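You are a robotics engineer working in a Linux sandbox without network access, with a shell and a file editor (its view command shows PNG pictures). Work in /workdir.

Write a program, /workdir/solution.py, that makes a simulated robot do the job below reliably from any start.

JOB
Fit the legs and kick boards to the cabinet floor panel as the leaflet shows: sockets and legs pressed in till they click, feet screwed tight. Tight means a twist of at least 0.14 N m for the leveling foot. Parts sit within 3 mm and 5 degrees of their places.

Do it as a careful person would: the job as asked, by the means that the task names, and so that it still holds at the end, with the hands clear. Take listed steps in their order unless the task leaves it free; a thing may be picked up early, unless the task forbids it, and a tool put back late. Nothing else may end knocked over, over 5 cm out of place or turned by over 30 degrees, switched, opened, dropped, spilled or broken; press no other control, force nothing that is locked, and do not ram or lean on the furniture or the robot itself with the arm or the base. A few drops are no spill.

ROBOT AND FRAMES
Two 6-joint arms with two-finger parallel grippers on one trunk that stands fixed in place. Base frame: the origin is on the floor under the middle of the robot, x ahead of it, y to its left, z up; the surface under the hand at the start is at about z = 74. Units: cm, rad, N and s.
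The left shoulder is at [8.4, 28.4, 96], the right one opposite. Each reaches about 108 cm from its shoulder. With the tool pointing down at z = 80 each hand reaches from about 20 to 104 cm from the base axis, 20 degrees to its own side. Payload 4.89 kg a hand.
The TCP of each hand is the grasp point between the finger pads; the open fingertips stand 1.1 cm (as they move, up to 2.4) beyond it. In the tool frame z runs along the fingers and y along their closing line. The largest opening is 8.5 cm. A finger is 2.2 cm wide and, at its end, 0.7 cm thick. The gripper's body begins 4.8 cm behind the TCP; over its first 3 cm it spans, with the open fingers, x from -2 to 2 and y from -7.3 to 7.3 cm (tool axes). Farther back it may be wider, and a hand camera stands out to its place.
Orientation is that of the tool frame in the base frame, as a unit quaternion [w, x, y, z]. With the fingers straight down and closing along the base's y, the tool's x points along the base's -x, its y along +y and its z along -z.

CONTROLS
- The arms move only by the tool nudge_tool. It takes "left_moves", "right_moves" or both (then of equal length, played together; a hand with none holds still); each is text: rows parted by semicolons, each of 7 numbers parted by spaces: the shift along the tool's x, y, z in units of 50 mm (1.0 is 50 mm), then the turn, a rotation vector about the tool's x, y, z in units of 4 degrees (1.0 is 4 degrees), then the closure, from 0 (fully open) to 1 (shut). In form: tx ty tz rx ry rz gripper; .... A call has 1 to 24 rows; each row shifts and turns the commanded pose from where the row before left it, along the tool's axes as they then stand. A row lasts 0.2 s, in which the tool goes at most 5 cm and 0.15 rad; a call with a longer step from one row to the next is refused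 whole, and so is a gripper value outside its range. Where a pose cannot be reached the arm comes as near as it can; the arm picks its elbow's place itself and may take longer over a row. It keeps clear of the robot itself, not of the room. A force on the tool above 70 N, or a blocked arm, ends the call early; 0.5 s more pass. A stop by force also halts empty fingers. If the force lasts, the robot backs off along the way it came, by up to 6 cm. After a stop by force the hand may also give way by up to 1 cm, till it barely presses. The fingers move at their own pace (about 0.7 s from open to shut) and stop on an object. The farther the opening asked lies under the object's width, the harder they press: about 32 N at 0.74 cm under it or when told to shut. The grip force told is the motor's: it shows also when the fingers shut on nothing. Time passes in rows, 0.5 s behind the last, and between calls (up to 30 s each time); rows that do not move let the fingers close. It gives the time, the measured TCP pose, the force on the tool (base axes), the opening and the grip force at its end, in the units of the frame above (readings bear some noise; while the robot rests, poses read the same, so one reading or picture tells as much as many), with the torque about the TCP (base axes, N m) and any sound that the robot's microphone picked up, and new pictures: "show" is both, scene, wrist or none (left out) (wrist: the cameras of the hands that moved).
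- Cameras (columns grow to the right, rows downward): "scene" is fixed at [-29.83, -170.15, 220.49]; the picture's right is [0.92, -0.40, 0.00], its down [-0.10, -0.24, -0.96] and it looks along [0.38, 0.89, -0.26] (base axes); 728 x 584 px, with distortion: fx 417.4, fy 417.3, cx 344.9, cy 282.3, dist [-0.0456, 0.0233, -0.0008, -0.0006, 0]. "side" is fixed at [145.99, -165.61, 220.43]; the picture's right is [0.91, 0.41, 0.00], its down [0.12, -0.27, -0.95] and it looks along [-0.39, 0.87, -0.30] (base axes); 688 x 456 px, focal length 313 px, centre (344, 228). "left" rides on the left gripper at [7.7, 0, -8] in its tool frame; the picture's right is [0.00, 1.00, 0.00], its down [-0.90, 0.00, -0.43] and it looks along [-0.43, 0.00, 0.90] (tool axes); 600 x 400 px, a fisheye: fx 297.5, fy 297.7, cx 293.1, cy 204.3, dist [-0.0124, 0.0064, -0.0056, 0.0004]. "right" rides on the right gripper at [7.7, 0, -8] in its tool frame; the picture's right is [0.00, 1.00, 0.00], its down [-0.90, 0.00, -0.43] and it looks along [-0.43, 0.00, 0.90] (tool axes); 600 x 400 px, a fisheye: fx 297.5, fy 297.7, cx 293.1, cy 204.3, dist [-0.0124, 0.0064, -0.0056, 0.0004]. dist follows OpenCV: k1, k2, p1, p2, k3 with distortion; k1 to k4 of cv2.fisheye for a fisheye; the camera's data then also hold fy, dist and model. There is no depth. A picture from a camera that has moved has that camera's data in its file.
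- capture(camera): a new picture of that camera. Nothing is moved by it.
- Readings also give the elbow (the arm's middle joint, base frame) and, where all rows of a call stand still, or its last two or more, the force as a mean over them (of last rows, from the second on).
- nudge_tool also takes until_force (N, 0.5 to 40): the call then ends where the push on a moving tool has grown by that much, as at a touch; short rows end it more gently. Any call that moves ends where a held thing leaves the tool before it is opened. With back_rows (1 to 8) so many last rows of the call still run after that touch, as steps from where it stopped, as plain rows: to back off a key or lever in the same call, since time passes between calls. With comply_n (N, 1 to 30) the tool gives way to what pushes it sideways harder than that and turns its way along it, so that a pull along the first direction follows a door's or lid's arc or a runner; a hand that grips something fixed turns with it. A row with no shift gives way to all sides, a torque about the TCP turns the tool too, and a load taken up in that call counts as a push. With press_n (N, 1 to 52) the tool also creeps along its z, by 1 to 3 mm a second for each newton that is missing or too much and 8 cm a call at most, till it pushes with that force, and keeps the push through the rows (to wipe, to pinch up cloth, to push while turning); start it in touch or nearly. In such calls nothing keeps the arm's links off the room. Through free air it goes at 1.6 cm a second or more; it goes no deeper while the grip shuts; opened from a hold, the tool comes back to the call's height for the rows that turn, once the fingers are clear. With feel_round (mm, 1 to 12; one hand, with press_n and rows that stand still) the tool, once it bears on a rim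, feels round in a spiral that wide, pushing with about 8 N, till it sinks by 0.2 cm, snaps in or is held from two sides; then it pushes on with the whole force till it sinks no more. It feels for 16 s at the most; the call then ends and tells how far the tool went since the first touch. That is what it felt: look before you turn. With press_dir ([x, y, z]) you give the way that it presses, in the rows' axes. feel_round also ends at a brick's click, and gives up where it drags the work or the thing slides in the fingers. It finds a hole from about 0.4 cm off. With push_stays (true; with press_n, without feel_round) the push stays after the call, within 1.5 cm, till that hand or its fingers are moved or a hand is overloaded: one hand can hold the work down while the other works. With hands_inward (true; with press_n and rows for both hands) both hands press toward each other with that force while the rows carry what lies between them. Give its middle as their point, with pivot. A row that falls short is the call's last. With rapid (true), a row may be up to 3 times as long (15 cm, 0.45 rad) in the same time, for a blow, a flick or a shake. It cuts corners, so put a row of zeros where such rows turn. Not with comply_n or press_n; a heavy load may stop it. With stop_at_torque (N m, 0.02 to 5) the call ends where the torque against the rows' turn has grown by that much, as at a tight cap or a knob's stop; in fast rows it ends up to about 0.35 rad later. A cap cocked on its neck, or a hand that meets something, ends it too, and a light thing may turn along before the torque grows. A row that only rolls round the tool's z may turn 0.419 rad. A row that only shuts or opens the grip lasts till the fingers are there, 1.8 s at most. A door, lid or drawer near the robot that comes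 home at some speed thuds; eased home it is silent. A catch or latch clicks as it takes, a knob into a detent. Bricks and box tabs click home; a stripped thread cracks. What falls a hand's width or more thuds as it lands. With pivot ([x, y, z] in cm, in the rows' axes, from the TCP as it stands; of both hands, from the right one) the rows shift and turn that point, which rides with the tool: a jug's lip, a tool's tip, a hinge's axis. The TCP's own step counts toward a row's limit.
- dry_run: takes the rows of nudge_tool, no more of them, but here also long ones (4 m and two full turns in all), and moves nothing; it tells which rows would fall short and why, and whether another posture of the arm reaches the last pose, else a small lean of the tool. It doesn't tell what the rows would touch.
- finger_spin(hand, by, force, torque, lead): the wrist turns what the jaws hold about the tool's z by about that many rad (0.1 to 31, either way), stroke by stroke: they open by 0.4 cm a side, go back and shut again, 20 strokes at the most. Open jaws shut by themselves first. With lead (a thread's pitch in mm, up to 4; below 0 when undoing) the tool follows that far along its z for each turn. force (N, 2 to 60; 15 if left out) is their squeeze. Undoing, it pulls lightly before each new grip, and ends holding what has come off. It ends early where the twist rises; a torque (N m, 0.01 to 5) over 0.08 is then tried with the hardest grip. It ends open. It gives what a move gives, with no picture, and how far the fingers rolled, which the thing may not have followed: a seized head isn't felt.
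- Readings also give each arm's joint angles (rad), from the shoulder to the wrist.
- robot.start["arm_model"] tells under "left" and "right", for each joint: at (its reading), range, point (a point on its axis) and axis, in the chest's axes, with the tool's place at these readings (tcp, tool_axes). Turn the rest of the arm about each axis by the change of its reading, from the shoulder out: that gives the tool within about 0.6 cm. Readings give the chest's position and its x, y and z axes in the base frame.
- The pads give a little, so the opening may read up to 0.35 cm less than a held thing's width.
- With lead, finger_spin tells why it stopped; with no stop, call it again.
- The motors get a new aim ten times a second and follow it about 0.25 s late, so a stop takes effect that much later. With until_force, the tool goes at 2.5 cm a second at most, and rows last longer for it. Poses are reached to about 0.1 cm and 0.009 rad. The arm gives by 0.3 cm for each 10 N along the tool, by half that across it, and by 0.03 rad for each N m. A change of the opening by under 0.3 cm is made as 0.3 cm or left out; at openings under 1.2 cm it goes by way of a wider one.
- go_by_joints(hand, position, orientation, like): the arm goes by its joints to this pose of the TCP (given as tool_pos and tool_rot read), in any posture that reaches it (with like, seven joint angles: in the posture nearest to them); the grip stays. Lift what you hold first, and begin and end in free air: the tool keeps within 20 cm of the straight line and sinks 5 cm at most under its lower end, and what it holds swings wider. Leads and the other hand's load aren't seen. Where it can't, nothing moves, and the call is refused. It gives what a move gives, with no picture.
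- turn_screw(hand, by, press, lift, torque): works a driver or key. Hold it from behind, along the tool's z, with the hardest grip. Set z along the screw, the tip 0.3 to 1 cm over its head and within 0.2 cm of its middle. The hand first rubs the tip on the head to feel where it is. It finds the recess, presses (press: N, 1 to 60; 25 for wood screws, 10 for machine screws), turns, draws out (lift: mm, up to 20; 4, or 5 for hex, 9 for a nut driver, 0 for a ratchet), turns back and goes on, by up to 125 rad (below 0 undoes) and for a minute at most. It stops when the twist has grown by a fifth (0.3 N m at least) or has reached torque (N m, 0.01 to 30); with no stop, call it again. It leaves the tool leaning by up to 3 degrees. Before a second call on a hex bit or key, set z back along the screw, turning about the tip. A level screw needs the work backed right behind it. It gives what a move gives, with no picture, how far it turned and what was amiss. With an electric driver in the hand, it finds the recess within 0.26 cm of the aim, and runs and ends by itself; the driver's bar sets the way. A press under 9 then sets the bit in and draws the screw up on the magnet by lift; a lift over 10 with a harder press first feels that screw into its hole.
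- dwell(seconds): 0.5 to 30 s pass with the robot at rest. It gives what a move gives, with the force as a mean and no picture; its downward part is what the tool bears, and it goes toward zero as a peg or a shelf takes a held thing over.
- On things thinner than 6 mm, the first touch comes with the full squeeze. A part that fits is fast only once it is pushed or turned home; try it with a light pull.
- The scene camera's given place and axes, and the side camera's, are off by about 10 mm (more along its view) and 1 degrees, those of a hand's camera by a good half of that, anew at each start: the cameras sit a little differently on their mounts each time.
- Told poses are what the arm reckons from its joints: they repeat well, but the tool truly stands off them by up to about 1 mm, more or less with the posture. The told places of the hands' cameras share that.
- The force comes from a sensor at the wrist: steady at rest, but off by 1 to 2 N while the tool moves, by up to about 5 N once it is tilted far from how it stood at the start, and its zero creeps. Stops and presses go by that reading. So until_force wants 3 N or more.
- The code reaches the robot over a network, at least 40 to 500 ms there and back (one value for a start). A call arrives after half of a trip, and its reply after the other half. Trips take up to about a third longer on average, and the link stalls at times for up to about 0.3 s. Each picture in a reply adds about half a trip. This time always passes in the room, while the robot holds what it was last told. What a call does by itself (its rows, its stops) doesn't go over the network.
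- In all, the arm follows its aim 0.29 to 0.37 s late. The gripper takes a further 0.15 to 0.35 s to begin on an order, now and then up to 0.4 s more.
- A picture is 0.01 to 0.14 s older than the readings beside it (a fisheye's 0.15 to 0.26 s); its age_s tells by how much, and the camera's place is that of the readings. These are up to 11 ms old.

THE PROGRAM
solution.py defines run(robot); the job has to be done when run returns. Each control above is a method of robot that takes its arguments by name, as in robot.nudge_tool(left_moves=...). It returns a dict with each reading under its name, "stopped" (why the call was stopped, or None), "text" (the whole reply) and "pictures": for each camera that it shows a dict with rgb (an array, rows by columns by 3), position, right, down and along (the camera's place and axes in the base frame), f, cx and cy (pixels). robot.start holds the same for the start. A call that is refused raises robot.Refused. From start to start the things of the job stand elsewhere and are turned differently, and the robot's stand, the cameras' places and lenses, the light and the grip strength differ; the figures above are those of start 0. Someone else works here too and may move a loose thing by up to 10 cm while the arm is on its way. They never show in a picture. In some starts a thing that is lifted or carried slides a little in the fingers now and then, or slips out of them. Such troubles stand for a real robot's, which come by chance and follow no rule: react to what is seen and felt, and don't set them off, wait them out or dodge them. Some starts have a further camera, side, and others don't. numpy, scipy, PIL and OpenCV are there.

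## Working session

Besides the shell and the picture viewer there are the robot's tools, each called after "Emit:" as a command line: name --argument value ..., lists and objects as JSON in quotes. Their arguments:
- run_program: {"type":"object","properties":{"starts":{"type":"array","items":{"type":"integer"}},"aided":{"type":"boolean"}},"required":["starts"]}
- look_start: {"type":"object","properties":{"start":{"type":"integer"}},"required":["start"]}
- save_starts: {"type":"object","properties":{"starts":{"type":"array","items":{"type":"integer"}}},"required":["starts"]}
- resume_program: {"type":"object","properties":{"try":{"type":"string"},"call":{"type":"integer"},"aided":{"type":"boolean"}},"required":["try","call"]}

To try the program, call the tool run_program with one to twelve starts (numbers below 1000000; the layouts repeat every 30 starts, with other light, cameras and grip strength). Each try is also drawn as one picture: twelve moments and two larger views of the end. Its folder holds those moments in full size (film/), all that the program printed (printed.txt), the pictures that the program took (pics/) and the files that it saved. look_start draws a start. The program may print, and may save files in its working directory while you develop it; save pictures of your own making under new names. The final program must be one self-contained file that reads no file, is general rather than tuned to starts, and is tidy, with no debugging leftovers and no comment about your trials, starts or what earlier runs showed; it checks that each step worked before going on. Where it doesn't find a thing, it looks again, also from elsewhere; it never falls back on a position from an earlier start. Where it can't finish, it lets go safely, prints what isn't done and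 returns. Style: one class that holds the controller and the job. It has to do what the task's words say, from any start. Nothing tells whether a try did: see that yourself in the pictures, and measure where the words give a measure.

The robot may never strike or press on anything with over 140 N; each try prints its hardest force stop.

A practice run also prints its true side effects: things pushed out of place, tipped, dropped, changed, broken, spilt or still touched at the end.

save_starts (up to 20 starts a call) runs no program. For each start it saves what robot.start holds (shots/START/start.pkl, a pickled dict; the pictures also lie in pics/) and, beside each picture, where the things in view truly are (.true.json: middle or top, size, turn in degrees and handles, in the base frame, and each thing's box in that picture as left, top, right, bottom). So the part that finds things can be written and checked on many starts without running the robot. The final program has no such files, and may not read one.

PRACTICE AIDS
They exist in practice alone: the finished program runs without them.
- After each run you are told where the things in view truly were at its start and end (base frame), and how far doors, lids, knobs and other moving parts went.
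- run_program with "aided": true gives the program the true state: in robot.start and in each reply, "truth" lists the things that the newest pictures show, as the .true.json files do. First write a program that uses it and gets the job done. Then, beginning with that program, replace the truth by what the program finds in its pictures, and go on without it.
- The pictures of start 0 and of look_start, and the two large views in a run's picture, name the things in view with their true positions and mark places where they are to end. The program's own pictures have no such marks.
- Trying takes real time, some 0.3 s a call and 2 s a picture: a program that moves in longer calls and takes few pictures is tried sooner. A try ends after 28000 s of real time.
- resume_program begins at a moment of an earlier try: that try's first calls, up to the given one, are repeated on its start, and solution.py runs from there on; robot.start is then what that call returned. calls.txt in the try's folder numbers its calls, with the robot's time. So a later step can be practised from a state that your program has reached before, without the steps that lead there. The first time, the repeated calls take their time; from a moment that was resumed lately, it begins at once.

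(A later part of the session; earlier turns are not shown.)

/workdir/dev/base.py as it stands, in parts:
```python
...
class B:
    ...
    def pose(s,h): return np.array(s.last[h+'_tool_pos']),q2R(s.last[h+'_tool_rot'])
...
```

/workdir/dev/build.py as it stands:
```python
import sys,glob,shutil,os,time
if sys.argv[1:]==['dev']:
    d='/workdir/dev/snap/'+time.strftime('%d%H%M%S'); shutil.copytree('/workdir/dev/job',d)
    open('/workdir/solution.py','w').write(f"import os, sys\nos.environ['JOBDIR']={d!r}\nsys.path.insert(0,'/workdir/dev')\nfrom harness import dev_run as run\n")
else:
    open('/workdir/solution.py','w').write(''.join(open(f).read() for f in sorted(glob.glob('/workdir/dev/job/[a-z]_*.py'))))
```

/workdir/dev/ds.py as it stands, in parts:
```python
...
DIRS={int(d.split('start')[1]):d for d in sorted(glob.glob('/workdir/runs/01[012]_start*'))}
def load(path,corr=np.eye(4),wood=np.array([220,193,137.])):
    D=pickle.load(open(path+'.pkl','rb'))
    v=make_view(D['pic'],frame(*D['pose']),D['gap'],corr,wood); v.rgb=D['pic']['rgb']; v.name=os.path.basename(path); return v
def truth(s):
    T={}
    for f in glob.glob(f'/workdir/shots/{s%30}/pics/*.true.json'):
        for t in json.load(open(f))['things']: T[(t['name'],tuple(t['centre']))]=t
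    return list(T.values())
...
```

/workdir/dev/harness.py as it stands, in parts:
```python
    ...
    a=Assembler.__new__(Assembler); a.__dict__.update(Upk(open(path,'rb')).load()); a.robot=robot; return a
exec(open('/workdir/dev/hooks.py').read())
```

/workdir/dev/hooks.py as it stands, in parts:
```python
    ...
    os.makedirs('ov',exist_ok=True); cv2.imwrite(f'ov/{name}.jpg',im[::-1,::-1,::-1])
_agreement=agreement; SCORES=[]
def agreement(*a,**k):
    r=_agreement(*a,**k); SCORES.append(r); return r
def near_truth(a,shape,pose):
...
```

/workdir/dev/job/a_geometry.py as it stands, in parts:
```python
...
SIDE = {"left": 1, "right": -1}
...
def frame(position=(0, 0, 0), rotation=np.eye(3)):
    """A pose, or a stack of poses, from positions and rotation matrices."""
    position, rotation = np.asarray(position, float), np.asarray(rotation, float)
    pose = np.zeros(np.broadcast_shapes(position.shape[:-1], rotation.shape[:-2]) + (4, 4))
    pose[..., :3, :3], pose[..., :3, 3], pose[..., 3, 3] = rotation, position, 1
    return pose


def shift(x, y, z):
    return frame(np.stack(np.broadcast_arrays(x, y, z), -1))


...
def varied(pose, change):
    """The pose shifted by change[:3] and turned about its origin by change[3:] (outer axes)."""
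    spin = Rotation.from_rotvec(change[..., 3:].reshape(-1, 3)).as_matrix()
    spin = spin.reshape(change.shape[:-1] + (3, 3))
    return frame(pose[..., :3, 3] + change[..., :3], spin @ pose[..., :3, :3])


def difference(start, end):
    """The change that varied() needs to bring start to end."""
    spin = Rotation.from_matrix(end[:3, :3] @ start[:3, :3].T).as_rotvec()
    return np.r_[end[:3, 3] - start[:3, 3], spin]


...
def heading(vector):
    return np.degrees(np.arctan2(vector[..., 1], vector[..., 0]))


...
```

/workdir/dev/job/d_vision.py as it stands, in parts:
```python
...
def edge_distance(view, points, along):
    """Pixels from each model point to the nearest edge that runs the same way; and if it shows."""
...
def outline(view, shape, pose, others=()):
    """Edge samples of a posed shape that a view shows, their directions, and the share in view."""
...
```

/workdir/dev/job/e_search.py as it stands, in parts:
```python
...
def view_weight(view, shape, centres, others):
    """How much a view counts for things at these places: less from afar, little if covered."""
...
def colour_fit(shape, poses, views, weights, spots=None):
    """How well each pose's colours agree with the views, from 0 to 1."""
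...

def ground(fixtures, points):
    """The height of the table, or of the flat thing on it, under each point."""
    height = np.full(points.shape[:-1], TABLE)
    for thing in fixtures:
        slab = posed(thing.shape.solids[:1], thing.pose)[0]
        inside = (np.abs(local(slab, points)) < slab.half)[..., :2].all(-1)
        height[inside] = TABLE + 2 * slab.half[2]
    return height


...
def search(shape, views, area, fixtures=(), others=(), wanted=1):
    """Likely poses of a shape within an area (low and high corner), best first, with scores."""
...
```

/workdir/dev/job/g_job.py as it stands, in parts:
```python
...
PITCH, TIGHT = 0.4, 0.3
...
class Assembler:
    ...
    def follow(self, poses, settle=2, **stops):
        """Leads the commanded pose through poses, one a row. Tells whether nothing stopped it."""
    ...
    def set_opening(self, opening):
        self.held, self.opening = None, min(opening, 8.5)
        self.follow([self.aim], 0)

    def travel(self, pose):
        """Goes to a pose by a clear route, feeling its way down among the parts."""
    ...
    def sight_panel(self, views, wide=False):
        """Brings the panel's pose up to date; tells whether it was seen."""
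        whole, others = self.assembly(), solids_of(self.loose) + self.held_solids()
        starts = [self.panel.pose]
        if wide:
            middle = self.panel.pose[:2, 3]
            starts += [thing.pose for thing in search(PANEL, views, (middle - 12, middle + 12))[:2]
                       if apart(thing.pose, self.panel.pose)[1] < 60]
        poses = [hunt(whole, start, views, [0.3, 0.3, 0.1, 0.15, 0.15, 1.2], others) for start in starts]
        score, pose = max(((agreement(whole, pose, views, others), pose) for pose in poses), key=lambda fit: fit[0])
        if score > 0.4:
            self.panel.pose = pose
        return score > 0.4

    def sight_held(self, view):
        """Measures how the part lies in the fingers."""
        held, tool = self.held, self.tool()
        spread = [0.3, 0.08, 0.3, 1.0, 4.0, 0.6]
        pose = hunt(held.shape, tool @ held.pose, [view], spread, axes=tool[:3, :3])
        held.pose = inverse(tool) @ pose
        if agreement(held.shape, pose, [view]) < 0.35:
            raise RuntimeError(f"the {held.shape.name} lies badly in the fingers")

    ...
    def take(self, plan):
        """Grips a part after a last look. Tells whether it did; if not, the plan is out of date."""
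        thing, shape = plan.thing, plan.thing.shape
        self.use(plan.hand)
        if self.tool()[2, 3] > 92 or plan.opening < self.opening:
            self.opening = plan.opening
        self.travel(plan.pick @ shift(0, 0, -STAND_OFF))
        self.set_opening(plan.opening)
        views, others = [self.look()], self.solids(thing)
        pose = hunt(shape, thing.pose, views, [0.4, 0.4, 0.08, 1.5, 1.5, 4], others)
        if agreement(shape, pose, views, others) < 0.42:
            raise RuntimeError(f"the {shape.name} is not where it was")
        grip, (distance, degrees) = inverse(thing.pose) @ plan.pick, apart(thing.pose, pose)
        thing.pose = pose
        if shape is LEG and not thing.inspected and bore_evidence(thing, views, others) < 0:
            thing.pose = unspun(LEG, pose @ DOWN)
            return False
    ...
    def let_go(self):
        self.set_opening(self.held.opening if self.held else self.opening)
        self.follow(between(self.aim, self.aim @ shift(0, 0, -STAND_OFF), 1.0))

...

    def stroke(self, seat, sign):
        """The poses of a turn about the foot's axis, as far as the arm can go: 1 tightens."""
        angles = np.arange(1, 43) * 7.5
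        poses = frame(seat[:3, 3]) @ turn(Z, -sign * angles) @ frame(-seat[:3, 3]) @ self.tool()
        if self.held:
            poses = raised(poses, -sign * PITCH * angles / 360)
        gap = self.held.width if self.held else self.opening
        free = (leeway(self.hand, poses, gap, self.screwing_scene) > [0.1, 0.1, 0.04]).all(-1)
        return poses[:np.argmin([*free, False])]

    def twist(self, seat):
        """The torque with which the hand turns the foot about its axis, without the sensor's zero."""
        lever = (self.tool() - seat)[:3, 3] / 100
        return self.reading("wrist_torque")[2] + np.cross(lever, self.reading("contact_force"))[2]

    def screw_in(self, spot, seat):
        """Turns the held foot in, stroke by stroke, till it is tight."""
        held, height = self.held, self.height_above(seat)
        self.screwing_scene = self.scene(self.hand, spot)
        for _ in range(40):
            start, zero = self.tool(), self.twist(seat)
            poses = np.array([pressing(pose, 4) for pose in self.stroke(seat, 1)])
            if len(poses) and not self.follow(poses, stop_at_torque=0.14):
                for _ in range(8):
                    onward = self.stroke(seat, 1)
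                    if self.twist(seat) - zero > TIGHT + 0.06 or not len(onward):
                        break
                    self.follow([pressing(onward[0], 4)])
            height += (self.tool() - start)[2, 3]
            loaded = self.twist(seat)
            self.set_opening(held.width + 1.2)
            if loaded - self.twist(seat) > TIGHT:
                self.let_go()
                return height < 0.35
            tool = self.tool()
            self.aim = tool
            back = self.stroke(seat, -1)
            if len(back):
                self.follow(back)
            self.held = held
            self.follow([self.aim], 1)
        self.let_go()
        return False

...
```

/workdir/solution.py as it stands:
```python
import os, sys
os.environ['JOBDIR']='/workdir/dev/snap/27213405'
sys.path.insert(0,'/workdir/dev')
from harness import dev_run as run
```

```bash
cd /workdir; python3 - <<'E'
p='dev/job/e_search.py'; s=open(p).read()
old=s[s.index("def agreement("):s.index("def ground(")]
new='''def outline_fit(shape, pose, views, others=()):
    """The share of a pose's visible outline that lies on edges in the views."""
    total, seen = 0, 0.02 if shape.size > 6 else 0.2
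    for view in views:
        points, along, share = outline(view, shape, pose, others)
        if len(points) > 5:
            share *= view_weight(view, shape, pose[None, :3, 3], others)[0][0]
            total += share * (1 / (1 + (edge_distance(view, points, along)[0] / 2) ** 2) ** 2).mean()
            seen += share
    return total / seen


def agreement(shape, pose, views, others=()):
    """How well a pose agrees with the views in outline and colour, from 0 to 1."""
    weights = [view_weight(view, shape, pose[None, :3, 3], others) for view in views]
    return outline_fit(shape, pose, views, others) * min(1, 0.3 + colour_fit(shape, pose[None], views, weights)[0])


'''
s=s.replace(old,new).replace("total, seen = 0, 0.02 if shape.size > 6 else 0.2","total, seen = 0, 0.1")
open(p,'w').write(s)
p='dev/job/g_job.py'; s=open(p).read()
s=s.replace("score, pose = max(((agreement(whole, pose","score, pose = max(((outline_fit(whole, pose")
s=s.replace("if agreement(held.shape, pose, [view]) < 0.35","if outline_fit(held.shape, pose, [view]) < 0.35")
s=s.replace('''            loaded = self.twist(seat)
            self.set_opening(held.width + 1.2)
            if loaded - self.twist(seat) > TIGHT:
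                self.let_go()
                return height < 0.35
            tool = self.tool()
            self.aim = tool
            back = self.stroke(seat, -1)
            if len(back):
                self.follow(back)
''','''            loaded, tool = self.twist(seat), self.tool()
            self.set_opening(held.width + 1.2)
            if loaded - self.twist(seat) > TIGHT:
                self.let_go()
                return height < 0.35
            self.follow([tool, *self.stroke(seat, -1, tool)])
''')
s=s.replace("def stroke(self, seat, sign):","def stroke(self, seat, sign, tool):").replace("@ frame(-seat[:3, 3]) @ self.tool()","@ frame(-seat[:3, 3]) @ tool")
s=s.replace("for pose in self.stroke(seat, 1)]","for pose in self.stroke(seat, 1, start)]").replace("onward = self.stroke(seat, 1)","onward = self.stroke(seat, 1, self.tool())")
s=s.replace('''        if self.tool()[2, 3] > 92 or plan.opening < self.opening:
            self.opening = plan.opening
        self.travel(plan.pick @ shift(0, 0, -STAND_OFF))
        self.set_opening(plan.opening)
''','''        self.opening = plan.opening
        self.travel(plan.pick @ shift(0, 0, -STAND_OFF))
''')
open(p,'w').write(s)
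p='dev/hooks.py'; s=open(p).read()
s=s.replace('''_agreement=agreement; SCORES=[]
def agreement(*a,**k):
    r=_agreement(*a,**k); SCORES.append(r); return r''','''_agreement=agreement; _outline_fit=outline_fit; SCORES=[]
def outline_fit(*a,**k):
    r=_outline_fit(*a,**k); SCORES.append(r); return r
def agreement(*a,**k):
    r=_agreement(*a,**k); SCORES[-1]=r; return r''')
open(p,'w').write(s)
E
cat > dev/t15.py <<'E'
# panel search from the first overview only, uncalibrated
exec(open('/workdir/dev/ds.py').read())
for s in sorted(DIRS):
    t0=time.time(); v=load(f'{DIRS[s]}/r0'); F=search(PANEL,[v],((62,-35),(102,25))); t=[t for t in truth(s) if 'panel' in t['name']][0]
    print(s,F[0].pose[:3,3]-t['centre'],round((heading(F[0].pose[:3,0])-t['yaw']-90+180)%360-180,1),[round(f.score,2) for f in F],round(time.time()-t0,1))
E
OMP_NUM_THREADS=1 python3 dev/t15.py
```

```text
1 [-0.41 -0.07 -0.02] 0.5 [np.float64(0.82), np.float64(0.82), np.float64(0.82)] 0.6
2 [0.11 0.06 0.01] 0.0 [np.float64(0.76), np.float64(0.76), np.float64(0.76), np.float64(0.76), np.float64(0.76), np.float64(0.76)] 0.5
3 [-0.2   0.68  0.01] -0.0 [np.float64(0.79), np.float64(0.79), np.float64(0.79), np.float64(0.25), np.float64(0.25), np.float64(0.16)] 0.5
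5 [ 0.46 -0.33  0.2 ] -0.2 [np.float64(0.78), np.float64(0.78), np.float64(0.78), np.float64(0.36), np.float64(0.35), np.float64(0.31)] 0.5
6 [ 0.24  0.54 -0.77] 0.5 [np.float64(0.81), np.float64(0.81), np.float64(0.81), np.float64(0.81), np.float64(0.81), np.float64(0.81)] 0.4
7 [-0.43  0.19 -0.01] 0.5 [np.float64(0.78), np.float64(0.78), np.float64(0.78), np.float64(0.3), np.float64(0.23), np.float64(0.22)] 0.5
9 [ 0.45  0.7  -0.78] 0.1 [np.float64(0.82), np.float64(0.82), np.float64(0.82), np.float64(0.82), np.float64(0.82), np.float64(0.82), np.float64(0.4)] 0.6
10 [-1.04 -0.6   1.09] -0.5 [np.float64(0.73), np.float64(0.67), np.float64(0.6), np.float64(0.54), np.float64(0.4), np.float64(0.39)] 0.4
11 [-0.18 -0.65 -0.6 ] -0.7 [np.float64(0.82), np.float64(0.82), np.float64(0.82), np.float64(0.82), np.float64(0.82), np.float64(0.82), np.float64(0.31)] 0.5
12 [-0.19 -0.21 -0.03] -0.6 [np.float64(0.82), np.float64(0.81), np.float64(0.81), np.float64(0.81)] 0.4
13 [-0.25 -0.65  0.43] -0.0 [np.float64(0.79), np.float64(0.79), np.float64(0.79), np.float64(0.43), np.float64(0.35), np.float64(0.35)] 0.4
15 [-0.18  0.56  0.37] -0.1 [np.float64(0.72), np.float64(0.72), np.float64(0.72), np.float64(0.24), np.float64(0.22), np.float64(0.21)] 0.4
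17 [-0.14  0.14 -0.31] 0.3 [np.float64(0.81), np.float64(0.81), np.float64(0.81), np.float64(0.41), np.float64(0.4)] 0.4
18 [-0.17 -0.18 -0.89] -0.1 [np.float64(0.65), np.float64(0.65), np.float64(0.65), np.float64(0.65), np.float64(0.65), np.float64(0.65)] 0.5
```

```bash
cd /workdir; python3 dev/build.py dev
```

```text
(no output)
```

Emit:
run_program --starts '[22,0]' --aided true

```text
start 22: the program ran to its end; ended at 1851 s after 1021 calls; force stops 0; side effects: leg socket3 is still touched; picture: runs/012_start22/film.png
truly, at the start (base frame, cm): cabinet floor panel middle [79.6, -8.6, 74.9], turned -90.0 degrees; front kick board middle [75.5, -38.9, 79.3], turned 2.0 degrees; side kick board middle [76.1, -47.7, 79.3], turned 2.0 degrees; corner connector middle [97.5, -32.0, 75.5], turned -80.0 degrees; leg socket middle [67.7, 13.8, 77.1], turned -87.0 degrees; cabinet leg middle [63.3, -30.3, 79.4], turned -88.0 degrees; leveling foot middle [77.3, 22.8, 76.5], turned -87.0 degrees; leg socket middle [77.7, 14.3, 77.1], turned -87.0 degrees; cabinet leg middle [69.5, -30.1, 79.4], turned -88.0 degrees; leveling foot middle [59.5, 16.3, 75.7], turned 97.0 degrees; leg socket middle [87.7, 14.8, 77.1], turned -87.0 degrees; cabinet leg middle [75.7, -29.8, 79.4], turned -88.0 degrees; leveling foot middle [66.9, 30.8, 76.5], turned -87.0 degrees; leg socket middle [67.3, 22.3, 77.1], turned -87.0 degrees; cabinet leg middle [81.9, -29.6, 79.4], turned -88.0 degrees; leveling foot middle [76.8, 31.3, 76.5], turned -87.0 degrees
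truly, at the end (base frame, cm): cabinet floor panel middle [79.5, -8.8, 74.9], turned -90.0 degrees; front kick board middle [75.5, -38.9, 79.3], turned 2.0 degrees; side kick board middle [76.1, -47.7, 79.3], turned 2.0 degrees; corner connector middle [97.5, -32.0, 75.5], turned -80.0 degrees; leg socket middle [88.0, -18.3, 76.5], turned 56.0 degrees; cabinet leg middle [63.3, -30.3, 79.4], turned -88.0 degrees; leveling foot middle [77.3, 22.8, 76.5], turned -87.0 degrees; leg socket middle [76.0, -16.7, 79.5], turned 36.0 degrees; cabinet leg middle [69.5, -30.1, 79.4], turned -88.0 degrees; leveling foot middle [59.5, 16.3, 75.7], turned 97.0 degrees; leg socket middle [77.6, -18.0, 77.7], turned -147.0 degrees; cabinet leg middle [75.7, -29.8, 79.4], turned -88.0 degrees; leveling foot middle [66.9, 30.8, 76.5], turned -87.0 degrees; leg socket middle [87.9, 0.6, 78.2], turned -30.0 degrees; cabinet leg middle [81.9, -29.6, 79.4], turned -88.0 degrees; leveling foot middle [76.8, 31.3, 76.5], turned -87.0 degrees
Trying again: the socket does not enter its place.
Trying again: the socket does not enter its place.
Trying again: the socket does not enter its place.
Trying again: the socket does not enter its place.
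Trying again: the socket does not enter its place.
Trying again: the hand was stopped on its way.
Trying again: the socket does not enter its place.
Trying again: the socket does not enter its place.
Traceback (most recent call last):
  File "<string>", line 79, in dev_run
  File "g_job.py", line 643, in do_job
  File "g_job.py", line 631, in fit_with_retries
RuntimeError: a socket could not be fitted

start 0: the program ran to its end; ended at 3 s after 2 calls; force stops 0; side effects: none; picture: runs/012_start0/film.png
truly, at the start (base frame, cm): cabinet floor panel middle [81.2, -9.9, 74.9], turned -92.0 degrees; front kick board middle [76.4, -40.7, 79.3], turned -2.0 degrees; side kick board middle [76.4, -49.5, 79.3], turned -2.0 degrees; corner connector middle [89.6, -31.8, 79.3], turned 87.0 degrees; leg socket middle [64.9, 14.7, 77.1], turned -91.0 degrees; cabinet leg middle [63.4, -33.8, 76.8], turned -147.0 degrees; leveling foot middle [75.0, 23.1, 76.5], turned -91.0 degrees; leg socket middle [74.9, 14.6, 77.1], turned -91.0 degrees; cabinet leg middle [70.4, -29.8, 76.8], turned -167.0 degrees; leveling foot middle [85.0, 23.0, 76.5], turned -91.0 degrees; leg socket middle [84.9, 14.5, 77.1], turned -91.0 degrees; cabinet leg middle [77.2, -31.7, 79.4], turned -92.0 degrees; leveling foot middle [65.1, 31.7, 76.5], turned -91.0 degrees; leg socket middle [65.0, 23.2, 77.1], turned -91.0 degrees; cabinet leg middle [83.4, -31.9, 79.4], turned -92.0 degrees; leveling foot middle [75.1, 31.6, 76.5], turned -91.0 degrees
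truly, at the end (base frame, cm): cabinet floor panel middle [81.2, -9.9, 74.9], turned -92.0 degrees; front kick board middle [76.4, -40.7, 79.3], turned -2.0 degrees; side kick board middle [76.4, -49.5, 79.3], turned -2.0 degrees; corner connector middle [89.6, -31.8, 79.3], turned 87.0 degrees; leg socket middle [64.9, 14.7, 77.1], turned -91.0 degrees; cabinet leg middle [63.4, -33.8, 76.8], turned -147.0 degrees; leveling foot middle [75.0, 23.1, 76.5], turned -91.0 degrees; leg socket middle [74.9, 14.6, 77.1], turned -91.0 degrees; cabinet leg middle [70.4, -29.8, 76.8], turned -167.0 degrees; leveling foot middle [85.0, 23.0, 76.5], turned -91.0 degrees; leg socket middle [84.9, 14.5, 77.1], turned -91.0 degrees; cabinet leg middle [77.2, -31.7, 79.4], turned -92.0 degrees; leveling foot middle [65.1, 31.7, 76.5], turned -91.0 degrees; leg socket middle [65.0, 23.2, 77.1], turned -91.0 degrees; cabinet leg middle [83.4, -31.9, 79.4], turned -92.0 degrees; leveling foot middle [75.1, 31.6, 76.5], turned -91.0 degrees
ing>", line 32, in find_panel
  File "g_job.py", line 193, in find_panel
  File "g_job.py", line 177, in look_at
  File "g_job.py", line 145, in travel
  File "<string>", line 26, in follow
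  File "g_job.py", line 107, in follow
  File "/workdir/dev/harness.py", line 14, in call
    r=getattr(s.r,name)(**kw); s.n+=1; pickle.dump((name,kw,r),s.f); s.f.flush()
           ~~~~~~~~~~~~^^
Refused: -0.00118 is not a number from 0 to 1
```

```bash
cd /workdir; head -90 runs/012_start22/log.txt | cut -c1-220; ls runs/012_start22/ov | head -20
```

```text
[   3    5.7     4] panel [80.27 -8.17 74.3 ] tilt 0.3 az -0.2 0.81 | truth d [ 0.67  0.43 -0.6 ] yaw -90.0 tilt 0
[   9   19.6     5] cal right 3 [-0.33 -0.04 -0.89] [ 0.36 -0.01 -0.03] [250.01 221.21 160.4 ] [79.52 -8.53 74.89] tilt 0.3 az -0.1
[  19   38.5    40] survey right panel:0.81 rack:0.44 leaflet:0.77
[  19   38.5    40]       side board [ 76.22 -50.21  79.32] tilt 0.2 az 2.4 0.68
[  19   38.5    40]       front board [ 75.55 -41.46  79.3 ] tilt 0.1 az 2.3 0.65
[  19   38.5    40]       leg [ 63.19 -30.28  79.48] tilt 0.0 az 10.5 0.75
[  19   38.5    40]       leg [ 69.41 -30.    79.47] tilt 0.0 az 152.9 0.73
[  19   38.5    40]       leg [ 75.58 -29.73  79.45] tilt 0.1 az -142.2 0.7
[  19   38.5    40]       leg [ 81.79 -29.44  79.42] tilt 0.2 az -98.8 0.66
[  19   38.5    40]       connector [ 97.54 -32.4   76.11] tilt 90.0 az 10.1 0.6
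[  26   85.4    41] cal left 3 [ 0.06 -0.12 -0.13] [-0.52 -0.15 -0.19] [239.82 205.54 147.42] [79.58 -8.63 74.89] tilt 0.3 az -0.5
[  36  104.0    60] survey left panel:0.81 rack:0.44 leaflet:0.77 tray:0.76
[  36  104.0    60]       foot [76.83 31.26 76.54] tilt 0.1 az 92.8 0.77
[  36  104.0    60]       foot [77.26 22.76 76.54] tilt 0.0 az 75.5 0.74
[  36  104.0    60]       socket [67.69 13.74 77.14] tilt 0.1 az -113.4 0.72
[  36  104.0    60]       socket [67.25 22.24 77.14] tilt 0.1 az -124.3 0.72
[  36  104.0    60]       foot [66.85 30.75 76.53] tilt 0.0 az 57.7 0.71
[  36  104.0    60]       socket [77.69 14.24 77.13] tilt 0.1 az -97.0 0.71
[  36  104.0    60]       socket [87.68 14.74 77.14] tilt 0.1 az -93.1 0.69
[  36  104.0    60]       foot [59.46 16.27 75.72] tilt 54.1 az -178.5 0.56
[  36  104.0    60] ===== socket [ 8.5 -9.5]
[  36  104.0    60] plan right socket [67.69 13.74 77.14] tilt 0.1 az -113.4 cost 0.1 final True open 6.1 lean 0->0 cam [ 7.44 -1.99 10.09] tcp [-0.    0.    2.09] goal [ 87.99 -18.2   76.57] (0.1s)
[  43  139.5    60] take [67.68 13.89 77.14] tilt 0.6 az -113.5 moved [0.15 0.56] score [0.74] gap 4.02 39.1 F [ 0.  -0.3  0.5] | truth d [-0.02  0.09  0.04] yaw -87.0 tilt 0
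[  48  151.4    60]   held d [ 0.13  0.13 -0.08] [0.52 0.91 0.  ] score 0.55 | truth d [ 0.02 -0.02  0.11] yaw 56.0 tilt 1
[  48  151.4    61]   panel d [-0.04  0.06  0.13] [0.07 0.09 0.48] score 0.70 | truth d [-0.06  0.03  0.13] yaw -90.0 tilt 0
[  49  153.0    61]   row err [0.1  0.39] r p [ 87.92 -17.92  80.96] F [ 0.5 -0.5  0. ] T [0.07 0.08 0.01] gap 4.02 
[  50  154.3    61]   row err [0.05 0.33] r p [ 87.89 -18.    80.24] F [ 0.3 -0.9 -0.3] T [0.13 0.05 0.02] gap 4.02 
[  51  155.6    61]   row err [0.08 0.57] r p [ 87.91 -18.03  80.34] F [-0.1 -0.3 -0.1] T [0.05 0.   0.01] gap 4.02 
[  52  156.8    61]   row err [0.06 0.31] r p [ 87.91 -17.93  80.26] F [ 0.3 -0.5 -0.6] T [0.07 0.06 0.01] gap 4.02 
[  53  159.9    61]   row STOP err [0.23 0.37] r p [ 87.89 -18.07  79.54] F [ 0.8 -0.7 -0.3] T [-0.01  0.1   0.01] gap 4.02 stopped in row 12 (right hand): the force on the tool changed by as much as was asked; the
[  54  161.2    61]   row err [0.15 0.23] r p [ 87.92 -17.85  80.38] F [ 0.7 -0.6 -0.8] T [0.09 0.11 0.01] gap 4.02 
[  54  161.2    61] enter False 0.55
[  57  164.3    61]   held d [ 0.   -0.02  0.05] [ 0.26 -0.2  -0.  ] score 0.58 | truth d [-0.01  0.    0.1 ] yaw 56.0 tilt 0
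[  57  164.3    61]   panel d [ 0.01  0.04 -0.01] [ 0.04  0.06 -0.02] score 0.72 | truth d [-0.05  0.07  0.12] yaw -90.0 tilt 0
[  58  165.9    61]   row err [0.04 0.35] r p [ 87.93 -17.93  81.07] F [ 0.6  0.  -0.5] T [-0.01  0.08  0.01] gap 4.02 
[  59  167.2    61]   row err [0.03 0.51] r p [ 87.91 -17.94  80.28] F [ 0.4 -0.2 -0.2] T [0.03 0.08 0.01] gap 4.02 
[  60  168.5    61]   row err [0.05 0.19] r p [ 87.9  -17.93  80.27] F [-0.1 -0.8 -0.2] T [0.1  0.01 0.02] gap 4.02 
[  61  169.7    61]   row err [0.1  0.35] r p [ 87.99 -17.99  80.36] F [-0.1 -0.6 -0.5] T [0.09 0.   0.  ] gap 4.02 
[  62  172.8    61]   row STOP err [0.23 0.3 ] r p [ 87.95 -18.03  79.57] F [ 0.2 -1.1 -0.5] T [0.07 0.11 0.01] gap 4.02 stopped in row 13 (right hand): the force on the tool changed by as much as was asked; the
[  63  174.1    61]   row err [0.07 0.22] r p [ 87.95 -17.91  80.49] F [ 0.5 -0.2 -0.1] T [0.04 0.08 0.  ] gap 4.02 
[  63  174.1    61] enter False 0.64
[  64  175.4    61]   row err [0.06 0.22] r p [ 88.05 -18.    81.06] F [ 0.7 -0.2 -0.6] T [0.04 0.12 0.  ] gap 4.02 
[  65  176.6    61]   row err [0.14 0.45] r p [ 87.93 -17.86  80.34] F [ 0.6 -0.9 -0.6] T [0.12 0.1  0.01] gap 4.02 
[  66  177.9    61]   row err [0.09 0.22] r p [ 88.03 -18.01  80.23] F [ 0.3 -0.6 -0.4] T [0.09 0.05 0.  ] gap 4.02 
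[  67  179.2    61]   row err [0.06 0.22] r p [ 88.02 -18.01  80.32] F [ 0.6 -0.1 -0.6] T [0.02 0.09 0.  ] gap 4.02 
[  68  182.4    61]   row STOP err [0.32 0.21] r p [ 88.01 -17.98  79.67] F [ 0.2 -0.5  0.2] T [0.08 0.13 0.01] gap 4.02 stopped in row 13 (right hand): the force on the tool changed by as much as was asked; the
[  69  183.6    61]   row err [0.03 0.47] r p [ 88.01 -17.98  80.46] F [ 0.3 -0.5 -0.8] T [0.06 0.05 0.  ] gap 4.02 
[  69  183.6    61] enter False 0.61
[  70  184.9    61]   row err [0.05 0.32] r p [ 87.89 -17.88  81.07] F [ 0.6  0.  -0.4] T [0.01 0.09 0.  ] gap 4.02 
[  71  186.2    61]   row err [0.07 0.32] r p [ 87.89 -17.86  80.27] F [ 0.7 -0.8 -0.3] T [0.11 0.11 0.01] gap 4.02 
[  72  187.4    61]   row err [0.08 0.22] r p [ 87.79 -17.95  80.31] F [ 0.5 -0.2 -0.6] T [0.04 0.08 0.01] gap 4.02 
[  73  188.7    61]   row err [0.08 0.47] r p [ 87.91 -17.85  80.29] F [ 0.8 -0.4 -0.2] T [0.06 0.12 0.  ] gap 4.02 
[  74  191.5    61]   row STOP err [0.33 0.32] r p [ 87.93 -18.01  79.65] F [ 1.2 -2.7 -0.4] T [0.01 0.05 0.  ] gap 4.02 stopped in row 11 (right hand): the force on the tool changed by as much as was asked; the
[  75  192.7    61]   row err [0.13 0.15] r p [ 87.81 -17.79  80.48] F [ 0.2 -0.7 -0.9] T [0.11 0.03 0.  ] gap 4.02 
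[  75  192.7    61] enter False 0.63
[  76  194.0    61]   row err [0.08 0.15] r p [ 87.99 -18.03  80.98] F [-0.1 -0.1 -1. ] T [ 0.02 -0.01  0.  ] gap 4.02 
[  77  195.3    61]   row err [0.07 0.15] r p [ 87.97 -18.1   80.34] F [-0.1 -0.7 -0.3] T [0.11 0.   0.01] gap 4.02 
[  78  196.6    61]   row err [0.11 0.32] r p [ 87.87 -17.99  80.34] F [ 0.5 -0.3 -0.4] T [0.06 0.08 0.01] gap 4.02 
[  79  197.8    61]   row err [0.06 0.15] r p [ 87.97 -18.1   80.27] F [ 0.6 -0.7 -0.5] T [0.11 0.09 0.  ] gap 4.02 
[  80  200.3    61]   row STOP err [0.3  0.15] r p [ 87.97 -18.    79.64] F [ 0.4 -0.6 -0.6] T [0.07 0.08 0.01] gap 4.02 stopped in row 10 (right hand): the force on the tool changed by as much as was asked; the
[  81  201.6    61]   row err [0.04 0.21] r p [ 87.96 -18.01  80.45] F [ 0.3 -0.4 -0.9] T [0.07 0.06 0.  ] gap 4.02 
[  81  201.6    61] enter False 0.60
[  82  202.9    61]   row err [0.06 0.26] r p [ 87.96 -17.93  81.05] F [ 0.7 -0.4 -0.6] T [0.07 0.12 0.  ] gap 4.02 
[  83  204.1    61]   row err [0.05 0.32] r p [ 87.95 -17.91  80.33] F [ 0.3 -0.7 -0.6] T [0.1  0.04 0.01] gap 4.02 
[  84  205.4    61]   row err [0.11 0.15] r p [ 87.97 -17.79  80.22] F [ 0.5  0.  -0.6] T [0.01 0.09 0.01] gap 4.02 
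[  85  206.7    61]   row err [0.05 0.15] r p [ 87.96 -17.92  80.32] F [ 0.8  0.2 -0.6] T [-0.03  0.13  0.01] gap 4.02 
[  86  209.8    61]   row STOP err [0.33 0.21] r p [ 87.95 -17.94  79.67] F [ 0.5 -1.4  0.2] T [0.11 0.07 0.01] gap 4.02 stopped in row 13 (right hand): the force on the tool changed by as much as was asked; the
[  87  211.1    61]   row err [0.13 0.47] r p [ 87.86 -17.79  80.49] F [ 0.7 -0.5 -0.6] T [0.07 0.11 0.  ] gap 4.02 
[  87  211.1    61] enter False 0.64
[  88  212.3    61]   row err [0.09 0.19] r p [ 87.93 -18.05  81.02] F [ 0.5 -0.2 -0.8] T [0.03 0.07 0.  ] gap 4.02 
[  89  213.6    61]   row err [0.04 0.32] r p [ 87.83 -18.04  80.28] F [ 0.6 -0.5 -0.5] T [0.08 0.09 0.01] gap 4.02 
[  90  214.8    61]   row err [0.04 0.15] r p [ 87.84 -18.04  80.27] F [ 0.6 -0.2 -0.3] T [0.03 0.09 0.01] gap 4.02 
[  91  216.1    61]   row err [0.11 0.15] r p [ 87.86 -17.93  80.37] F [ 0.5 -0.5  0. ] T [0.08 0.08 0.01] gap 4.02 
[  92  219.4    61]   row STOP err [0.17 0.32] r p [ 87.9  -18.    79.51] F [ 0.5 -0.4  0.5] T [0.04 0.01 0.01] gap 4.02 stopped in row 14 (right hand): the force on the tool changed by as much as was asked; the
[  92  219.4    61] enter True -0.34
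[  93  221.0    61]   row STOP err [1.07 0.32] r p [ 87.92 -18.    79.42] F [ 0.3 -0.3  0.4] T [0.04 0.03 0.02] gap 4.02 stopped in row 5 (right hand): the force on the tool changed by as much as was asked; the 
[  93  221.0    61] touch at 0.77
[  94  222.9    61]   row err [0.38 0.  ] r p [ 87.92 -18.    79.38] F [-1.2 -0.9  6.5] T [0.04 0.14 0.01] gap 4.02 
[  95  224.5    61]   row err [0.45 0.  ] r p [ 87.93 -18.02  79.17] F [-1.5 -0.9  7.1] T [0.01 0.13 0.02] gap 4.02 
[  96  226.4    61]   row err [0.77 0.16] r p [ 87.91 -18.02  79.04] F [-3.5 -1.4 13.2] T [0.01 0.16 0.01] gap 4.02 
[  97  228.1    61]   row err [1.03 0.  ] r p [ 87.93 -18.01  78.96] F [-4.6 -1.7 16.5] T [0.02 0.16 0.01] gap 4.02 
[  98  229.7    61]   sound heard: snap
[  98  229.7    61]   row err [0.96 0.26] r p [ 87.94 -18.03  78.6 ] F [-3.2 -1.5 15.3] T [ 0.11  0.28 -0.01] gap 4.02 
[  99  231.6    61]   row err [0.   0.11] r p [ 87.94 -18.03  78.6 ] F [ 1.  -0.3  0.2] T [0.12 0.12 0.02] gap 4.02 
[ 101  235.3    61] ===== socket [8.5 9.5]
[ 101  235.3    61] plan right socket [77.69 14.24 77.13] tilt 0.1 az -97.0 cost 0.4 final True open 6.1 lean 10->10 cam [-2.37 -8.83  8.62] tcp [-0.04 -0.17  2.07] goal [88.05  0.97 76.6 ] (0.0s)
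[ 107  249.6    61] take [77.72 14.41 77.13] tilt 0.5 az -96.7 moved [0.17 0.53] score [0.68] gap 4.1 38.6 F [ 0.2 -1.4 -1.2] | truth d [-0.08  0.11  0.03] yaw -87.0 tilt 0
[ 111  257.2    61]   held d [-0.04  0.05 -0.06] [-0.08  0.16 -0.  ] score 0.57 | truth d [-0.15  0.12  0.13] yaw -5.0 tilt 0
[ 111  257.2    61]   panel d [ 0.    0.07 -0.07] [-0.01  0.07  0.04] score 0.71 | truth d [-0.05  0.14  0.04] yaw -90.0 tilt 0
[ 112  259.2    61]   row err [0.08 0.19] r p [88.05  0.79 80.92] F [ 0.4 -0.8 -1.3] T [0.15 0.04 0.02] gap 4.1 
0043_take.jpg
0048_aim.jpg
0057_aim.jpg
0107_take.jpg
0111_aim.jpg
0120_aim.jpg
0159_aim.jpg
0204_aim.jpg
0225_aim.jpg
0241_take.jpg
0245_aim.jpg
0254_aim.jpg
0293_aim.jpg
0338_aim.jpg
0359_aim.jpg
0375_take.jpg
0379_aim.jpg
0388_aim.jpg
0427_aim.jpg
0472_aim.jpg
```

```bash
cd /workdir; ls -la --time-style=full-iso runs/012_start22/log.txt runs/012_start22/ov/0043_take.jpg runs/012_start22/calls.pkl; cat > dev/t16.py <<'E'
exec(open('/workdir/dev/job/a_geometry.py').read())
import pickle,sys
np.set_printoptions(precision=2,suppress=True,linewidth=200,sign=' ',floatmode='fixed')
f=open(sys.argv[1]+'/calls.pkl','rb'); r=pickle.load(f)[2]; a,b=int(sys.argv[2]),int(sys.argv[3])
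T=lambda r,h:frame(r[h+'_tool_pos'],Rotation.from_quat(np.roll(r[h+'_tool_rot'],-1)).as_matrix())
cmd={h:T(r,h) for h in SIDE}
for n in range(1,b):
    name,kw,r=pickle.load(f)
    if name!='nudge_tool': continue
    h='left' if 'left_moves' in kw else 'right'; c0=cmd[h]
    for row in kw[h+'_moves'].split(';'):
        v=np.array(row.split(),float); cmd[h]=cmd[h]@varied(np.eye(4),np.r_[v[:3]*5,np.radians(v[3:6]*4)])
    d=difference(cmd[h],T(r,h)); m=difference(c0,cmd[h])
    if n>=a: print(n,h[0],'move',m[:3],np.degrees(m[3:]),'err',d[:3],np.degrees(d[3:]),'STOP' if r['stopped'] else '',r[h+'_joint angles'])
    if r['stopped']: cmd[h]=T(r,h)
E
python3 dev/t16.py runs/012_start22 1 80
```

```text
-rw-r--r-- 1 agent agent 84454341 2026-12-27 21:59:36.164120518 +0000 runs/012_start22/calls.pkl
-rw-r--r-- 1 agent agent   116275 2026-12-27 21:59:36.164847921 +0000 runs/012_start22/log.txt
-rw-r--r-- 1 agent agent   148817 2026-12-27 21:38:01.109659503 +0000 runs/012_start22/ov/0043_take.jpg
1 l move [-11.32  10.85   9.97] [ 0.00  0.00  0.00] err [ 0.03 -0.02 -0.06] [ 0.00  0.00  0.00]  [-0.377, -0.159, 0.0, 1.878, 1.719, 1.571, -0.377]
2 r move [ 18.58   3.75   1.18] [-0.00 -9.00 -0.00] err [ 0.01 -0.01 -0.03] [ 0.11  0.05  0.01]  [0.304, 0.541, 0.0, 1.124, 1.813, 1.614, 0.3]
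4 r move [  5.38 -10.02 -10.54] [ 5.76 -7.65 74.84] err [-0.01 -0.01  0.01] [-0.16  0.01 -0.06]  [0.049, 0.614, 0.0, 1.29, 2.005, 1.276, -1.244]
6 r move [ 2.44  9.86  0.78] [-11.51  15.41 -74.27] err [-0.04 -0.01 -0.03] [ 0.18 -0.11  0.05]  [0.258, 0.857, 0.0, 0.794, 1.653, 1.566, 0.258]
8 r move [-2.64 -6.20 -0.79] [-10.34 -17.23 -89.30] err [ 0.00  0.05 -0.02] [ 0.16 -0.18 -0.02]  [0.288, 0.757, 0.0, 1.019, 1.77, 1.885, 1.862]
10 r move [-13.22 -16.66   1.48] [ 13.49  13.56  59.49] err [ 0.01 -0.01 -0.07] [ 0.19 -0.07  0.07]  [-0.042, 0.304, 0.0, 1.665, 1.967, 1.569, 0.48]
12 r move [27.09 -1.53 -0.06] [ 0.03 -0.02 29.91] err [ 0.01 -0.01 -0.03] [-0.15  0.16 -0.39]  [-0.045, 1.058, 0.0, 0.398, 1.452, 1.576, -0.038]
14 r move [-11.87 -18.04  -0.10] [ 0.34 -0.23  0.46] err [-0.00 -0.00 -0.08] [ 0.19  0.28 -0.16]  [-0.297, 0.648, 0.0, 1.147, 1.791, 1.566, -0.3]
16 r move [ 2.26 -5.99 -0.66] [ 14.82 -11.77  74.17] err [ 0.03 -0.03 -0.08] [-0.05 -0.01 -0.16]  [-0.449, 0.78, 0.0, 0.932, 1.58, 1.292, -1.777]
18 r move [-17.70  14.66   0.81] [-17.30   4.91 -29.79] err [ 0.02 -0.05 -0.10] [ 0.15 -0.18  0.23]  [-0.229, 0.276, 0.0, 1.705, 1.981, 1.569, -1.021]
20 r move [-15.07  -2.93  10.92] [ -0.26   0.12 -45.39] err [ 0.04 -0.01 -0.09] [ 0.15  0.05  0.22]  [-0.374, -0.157, 0.0, 1.873, 1.712, 1.573, -0.374]
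21 l move [ 27.98 -43.70 -11.64] [-11.78 -15.35 -74.34] err [ 0.03  0.04  0.01] [ 0.03  0.00  0.05]  [0.272, 0.738, 0.0, 1.084, 1.986, 1.302, -1.012]
23 l move [ 3.16 -6.08  0.40] [   3.98   28.65  102.04] err [ 0.02  0.06 -0.02] [ 0.11  0.12  0.04]  [0.361, 1.082, 0.0, 0.372, 1.468, 1.414, 0.885]
25 l move [-3.43  2.39 -0.43] [ 22.26 -10.96  60.38] err [ 0.00  0.01  0.00] [ 0.05 -0.04  0.10]  [0.482, 1.035, 0.0, 0.475, 1.443, 1.878, 2.063]
27 l move [-12.35  16.21   0.81] [-13.21  13.39 -59.57] err [ 0.02  0.02 -0.00] [ 0.08 -0.15  0.00]  [0.237, 0.424, 0.0, 1.496, 1.92, 1.571, 0.759]
29 l move [26.14  5.11 -0.33] [ -8.39  -3.35 -14.86] err [-0.03  0.11  0.02] [ 0.13  0.14  0.32]  [0.07, 1.038, 0.0, 0.464, 1.552, 1.422, 0.34]
31 l move [-10.94  14.39   0.26] [  8.90   0.84 -15.28] err [-0.04  0.08  0.07] [-0.10 -0.08  0.09]  [-0.066, 0.644, 0.0, 1.152, 1.799, 1.567, -0.07]
33 l move [ 2.29  6.03 -0.81] [-15.14 -11.54 -74.11] err [-0.04  0.00  0.04] [-0.07 -0.06  0.14]  [-0.237, 0.705, 0.0, 1.079, 1.709, 1.267, -1.557]
35 l move [-17.66 -14.57   0.84] [ 17.60   4.61  29.68] err [ 0.02  0.03 -0.02] [ 0.08 -0.00  0.00]  [0.065, 0.335, 0.0, 1.625, 1.958, 1.574, -0.723]
37 l move [-15.22  20.20  10.90] [-0.12 -0.06 45.13] err [-0.01  0.03 -0.01] [-0.04 -0.00 -0.23]  [-0.379, -0.161, 0.0, 1.878, 1.716, 1.569, -0.382]
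38 r move [ 17.92  58.51 -21.98] [ 0.09 -0.12 51.62] err [-0.04 -0.02  0.01] [-0.01 -0.24  0.19]  [0.572, 0.941, 0.0, 0.906, 1.85, 1.574, -0.328]
39 r move [-0.19  0.11  0.05] [ 0.15  0.29  0.03] err [-0.00 -0.01 -0.02] [-0.00 -0.06  0.11]  [0.572, 0.942, 0.0, 0.901, 1.841, 1.569, -0.326]
41 r move [-0.05  0.06 -0.97] [ 0.53 -0.14 -0.05] err [-0.04  0.02  0.03] [-0.13  0.02  0.06]  [0.572, 0.946, 0.0, 0.92, 1.869, 1.562, -0.328]
42 r move [ 0.04  0.05 -6.05] [ 0.12 -0.08  0.06] err [-0.09  0.03 -0.02] [-0.25  0.11  0.00]  [0.572, 1.009, 0.0, 0.965, 1.976, 1.562, -0.326]
43 r move [ 0.00  0.00  0.00] [ 0.00  0.00  0.00] err [-0.03  0.04 -0.02] [-0.15  0.15  0.16]  [0.571, 1.009, 0.0, 0.965, 1.977, 1.56, -0.328]
44 r move [-0.01 -0.01  4.00] [ 0.00  0.00  0.00] err [-0.01 -0.07 -0.06] [ 0.01  0.10  0.16]  [0.571, 0.965, 0.0, 0.941, 1.911, 1.56, -0.33]
45 r move [ 15.34 -24.34  -0.60] [   0.48    1.01 -164.72] err [-0.09 -0.01 -0.10] [ 0.02 -0.09  0.19]  [0.227, 0.969, 0.0, 0.951, 1.93, 1.571, 2.201]
46 r move [ 4.88 -7.74 -0.19] [  0.17  -0.10 -52.41] err [-0.08 -0.03 -0.07] [ 0.02  0.08 -0.04]  [0.126, 1.033, 0.0, 0.831, 1.871, 1.576, 3.019]
47 r move [ 0.15  0.01 -0.03] [-0.01  0.02  0.20] err [ 0.00 -0.06 -0.01] [ 0.03  0.06 -0.24]  [0.126, 1.038, 0.0, 0.819, 1.864, 1.576, 3.019]
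49 r move [-0.16  0.28 -1.33] [-0.68  0.87 -0.01] err [-0.00  0.02 -0.08] [ 0.18 -0.30 -0.24]  [0.131, 1.058, 0.0, 0.815, 1.869, 1.583, 3.025]
50 r move [ 0.00 -0.07 -0.68] [-0.15  0.36 -0.00] err [-0.03  0.01 -0.12] [-0.08 -0.13 -0.35]  [0.133, 1.072, 0.0, 0.805, 1.861, 1.588, 3.026]
51 r move [ 0.03  0.01  0.04] [ 0.27 -0.17  0.11] err [-0.05 -0.03 -0.05] [ 0.24 -0.00  0.10]  [0.129, 1.068, 0.0, 0.81, 1.866, 1.58, 3.014]
52 r move [ 0.01  0.04 -0.06] [-0.32 -0.13 -0.45] err [-0.06  0.03 -0.07] [-0.02  0.16  0.10]  [0.133, 1.072, 0.0, 0.803, 1.861, 1.588, 3.026]
53 r move [ 0.02 -0.06 -0.93] [ 0.26 -0.17  0.00] err [-0.10 -0.05  0.14] [ 0.01 -0.21  0.10] STOP [0.131, 1.07, 0.0, 0.827, 1.895, 1.583, 3.025]
54 r move [ 0.03  0.08  0.89] [-0.03  0.37 -0.00] err [-0.00  0.14 -0.05] [ 0.21  0.11 -0.00]  [0.133, 1.07, 0.0, 0.803, 1.862, 1.581, 3.025]
55 r move [ 0.00 -0.13  1.95] [-0.21 -0.11  0.00] err [ 0.08  0.09  0.02] [-0.19  0.38 -0.00]  [0.133, 1.054, 0.0, 0.782, 1.82, 1.59, 3.026]
56 r move [-0.08  0.04 -0.07] [ 0.39 -0.27  0.00] err [ 0.02  0.05 -0.00] [-0.04  0.02  0.00]  [0.131, 1.044, 0.0, 0.808, 1.847, 1.583, 3.025]
58 r move [ 0.06  0.08 -1.25] [-0.31  0.17 -0.00] err [ 0.03  0.07  0.02] [ 0.28 -0.15  0.00]  [0.131, 1.058, 0.0, 0.813, 1.866, 1.583, 3.025]
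59 r move [-0.01 -0.03 -0.77] [-0.31  0.17 -0.00] err [ 0.01  0.10  0.00] [ 0.05  0.31 -0.00]  [0.133, 1.072, 0.0, 0.801, 1.859, 1.59, 3.026]
60 r move [ 0.02 -0.02  0.02] [ 0.23 -0.46  0.01] err [-0.01  0.13 -0.02] [-0.11  0.20 -0.00]  [0.134, 1.066, 0.0, 0.815, 1.874, 1.592, 3.028]
61 r move [ 0.03 -0.03  0.03] [ 0.16  0.11 -0.00] err [ 0.05  0.09  0.04] [ 0.20  0.04 -0.00]  [0.131, 1.066, 0.0, 0.815, 1.876, 1.583, 3.025]
62 r move [-0.06  0.03 -1.01] [-0.31  0.17 -0.00] err [ 0.07  0.03  0.26] [-0.06 -0.09  0.00] STOP [0.133, 1.075, 0.0, 0.817, 1.885, 1.592, 3.026]
63 r move [-0.02  0.07  0.88] [ 0.27  0.12 -0.00] err [ 0.02  0.05  0.04] [ 0.16  0.16 -0.00]  [0.133, 1.068, 0.0, 0.805, 1.862, 1.585, 3.026]
64 r move [ 0.06 -0.05  0.56] [-0.16 -0.16  0.00] err [ 0.06  0.01  0.05] [ 0.31  0.32 -0.00]  [0.131, 1.065, 0.0, 0.798, 1.85, 1.585, 3.025]
65 r move [-0.03  0.04 -0.76] [-0.16 -0.16  0.00] err [-0.03  0.11  0.10] [-0.06  0.07 -0.00]  [0.136, 1.066, 0.0, 0.813, 1.876, 1.595, 3.03]
66 r move [ 0.09 -0.10 -0.04] [ 0.37  0.25 -0.00] err [-0.01  0.06  0.03] [ 0.10  0.23 -0.00]  [0.131, 1.073, 0.0, 0.803, 1.866, 1.585, 3.025]
67 r move [-0.01  0.05  0.07] [-0.16 -0.16  0.00] err [-0.01  0.01  0.05] [ 0.26  0.39 -0.00]  [0.131, 1.072, 0.0, 0.803, 1.864, 1.585, 3.025]
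68 r move [ 0.00  0.05 -0.97] [-0.16 -0.16  0.00] err [-0.02 -0.01  0.38] [ 0.34  0.19 -0.00] STOP [0.133, 1.073, 0.0, 0.82, 1.89, 1.587, 3.025]
69 r move [ 0.01  0.02  0.78] [-0.09  0.19 -0.00] err [-0.01 -0.02  0.01] [-0.33  0.33 -0.00]  [0.134, 1.072, 0.0, 0.798, 1.857, 1.592, 3.028]
70 r move [-0.16  0.07  0.59] [ 0.33 -0.33  0.00] err [ 0.04  0.01  0.04] [-0.23  0.02 -0.00]  [0.133, 1.056, 0.0, 0.817, 1.871, 1.587, 3.026]
71 r move [-0.04 -0.02 -0.77] [-0.10  0.31 -0.00] err [ 0.07  0.05  0.01] [-0.13 -0.29  0.00]  [0.133, 1.063, 0.0, 0.822, 1.883, 1.587, 3.026]
72 r move [-0.04 -0.05  0.03] [-0.10  0.31 -0.00] err [ 0.01  0.01  0.02] [ 0.03 -0.13 -0.00]  [0.133, 1.065, 0.0, 0.817, 1.871, 1.585, 3.026]
73 r move [ 0.06  0.04 -0.01] [-0.16 -0.16  0.00] err [ 0.07  0.06  0.01] [-0.30  0.20 -0.00]  [0.136, 1.072, 0.0, 0.803, 1.862, 1.592, 3.028]
74 r move [-0.05 -0.05 -0.94] [ 0.33 -0.33  0.00] err [ 0.14 -0.05  0.32] [-0.31 -0.12  0.00] STOP [0.133, 1.07, 0.0, 0.827, 1.895, 1.59, 3.026]
75 r move [-0.08  0.10  0.80] [ 0.01  0.32 -0.00] err [-0.04  0.12  0.03] [ 0.04  0.15 -0.00]  [0.134, 1.066, 0.0, 0.81, 1.866, 1.587, 3.028]
76 r move [ 0.14 -0.25  0.57] [-0.04 -0.15  0.00] err [-0.00  0.13 -0.04] [ 0.09  0.29 -0.00]  [0.131, 1.063, 0.0, 0.801, 1.854, 1.587, 3.025]
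77 r move [-0.03 -0.02 -0.68] [-0.04 -0.15  0.00] err [ 0.01  0.08  0.01] [ 0.13  0.44 -0.00]  [0.131, 1.068, 0.0, 0.808, 1.866, 1.587, 3.025]
78 r move [-0.02  0.06 -0.04] [-0.04 -0.15  0.00] err [-0.08  0.13  0.05] [ 0.11  0.12 -0.00]  [0.133, 1.061, 0.0, 0.824, 1.883, 1.588, 3.026]
79 r move [ 0.08 -0.05 -0.04] [ 0.01  0.32 -0.00] err [-0.06  0.08  0.02] [ 0.16  0.26 -0.00]  [0.131, 1.07, 0.0, 0.806, 1.866, 1.587, 3.025]
```

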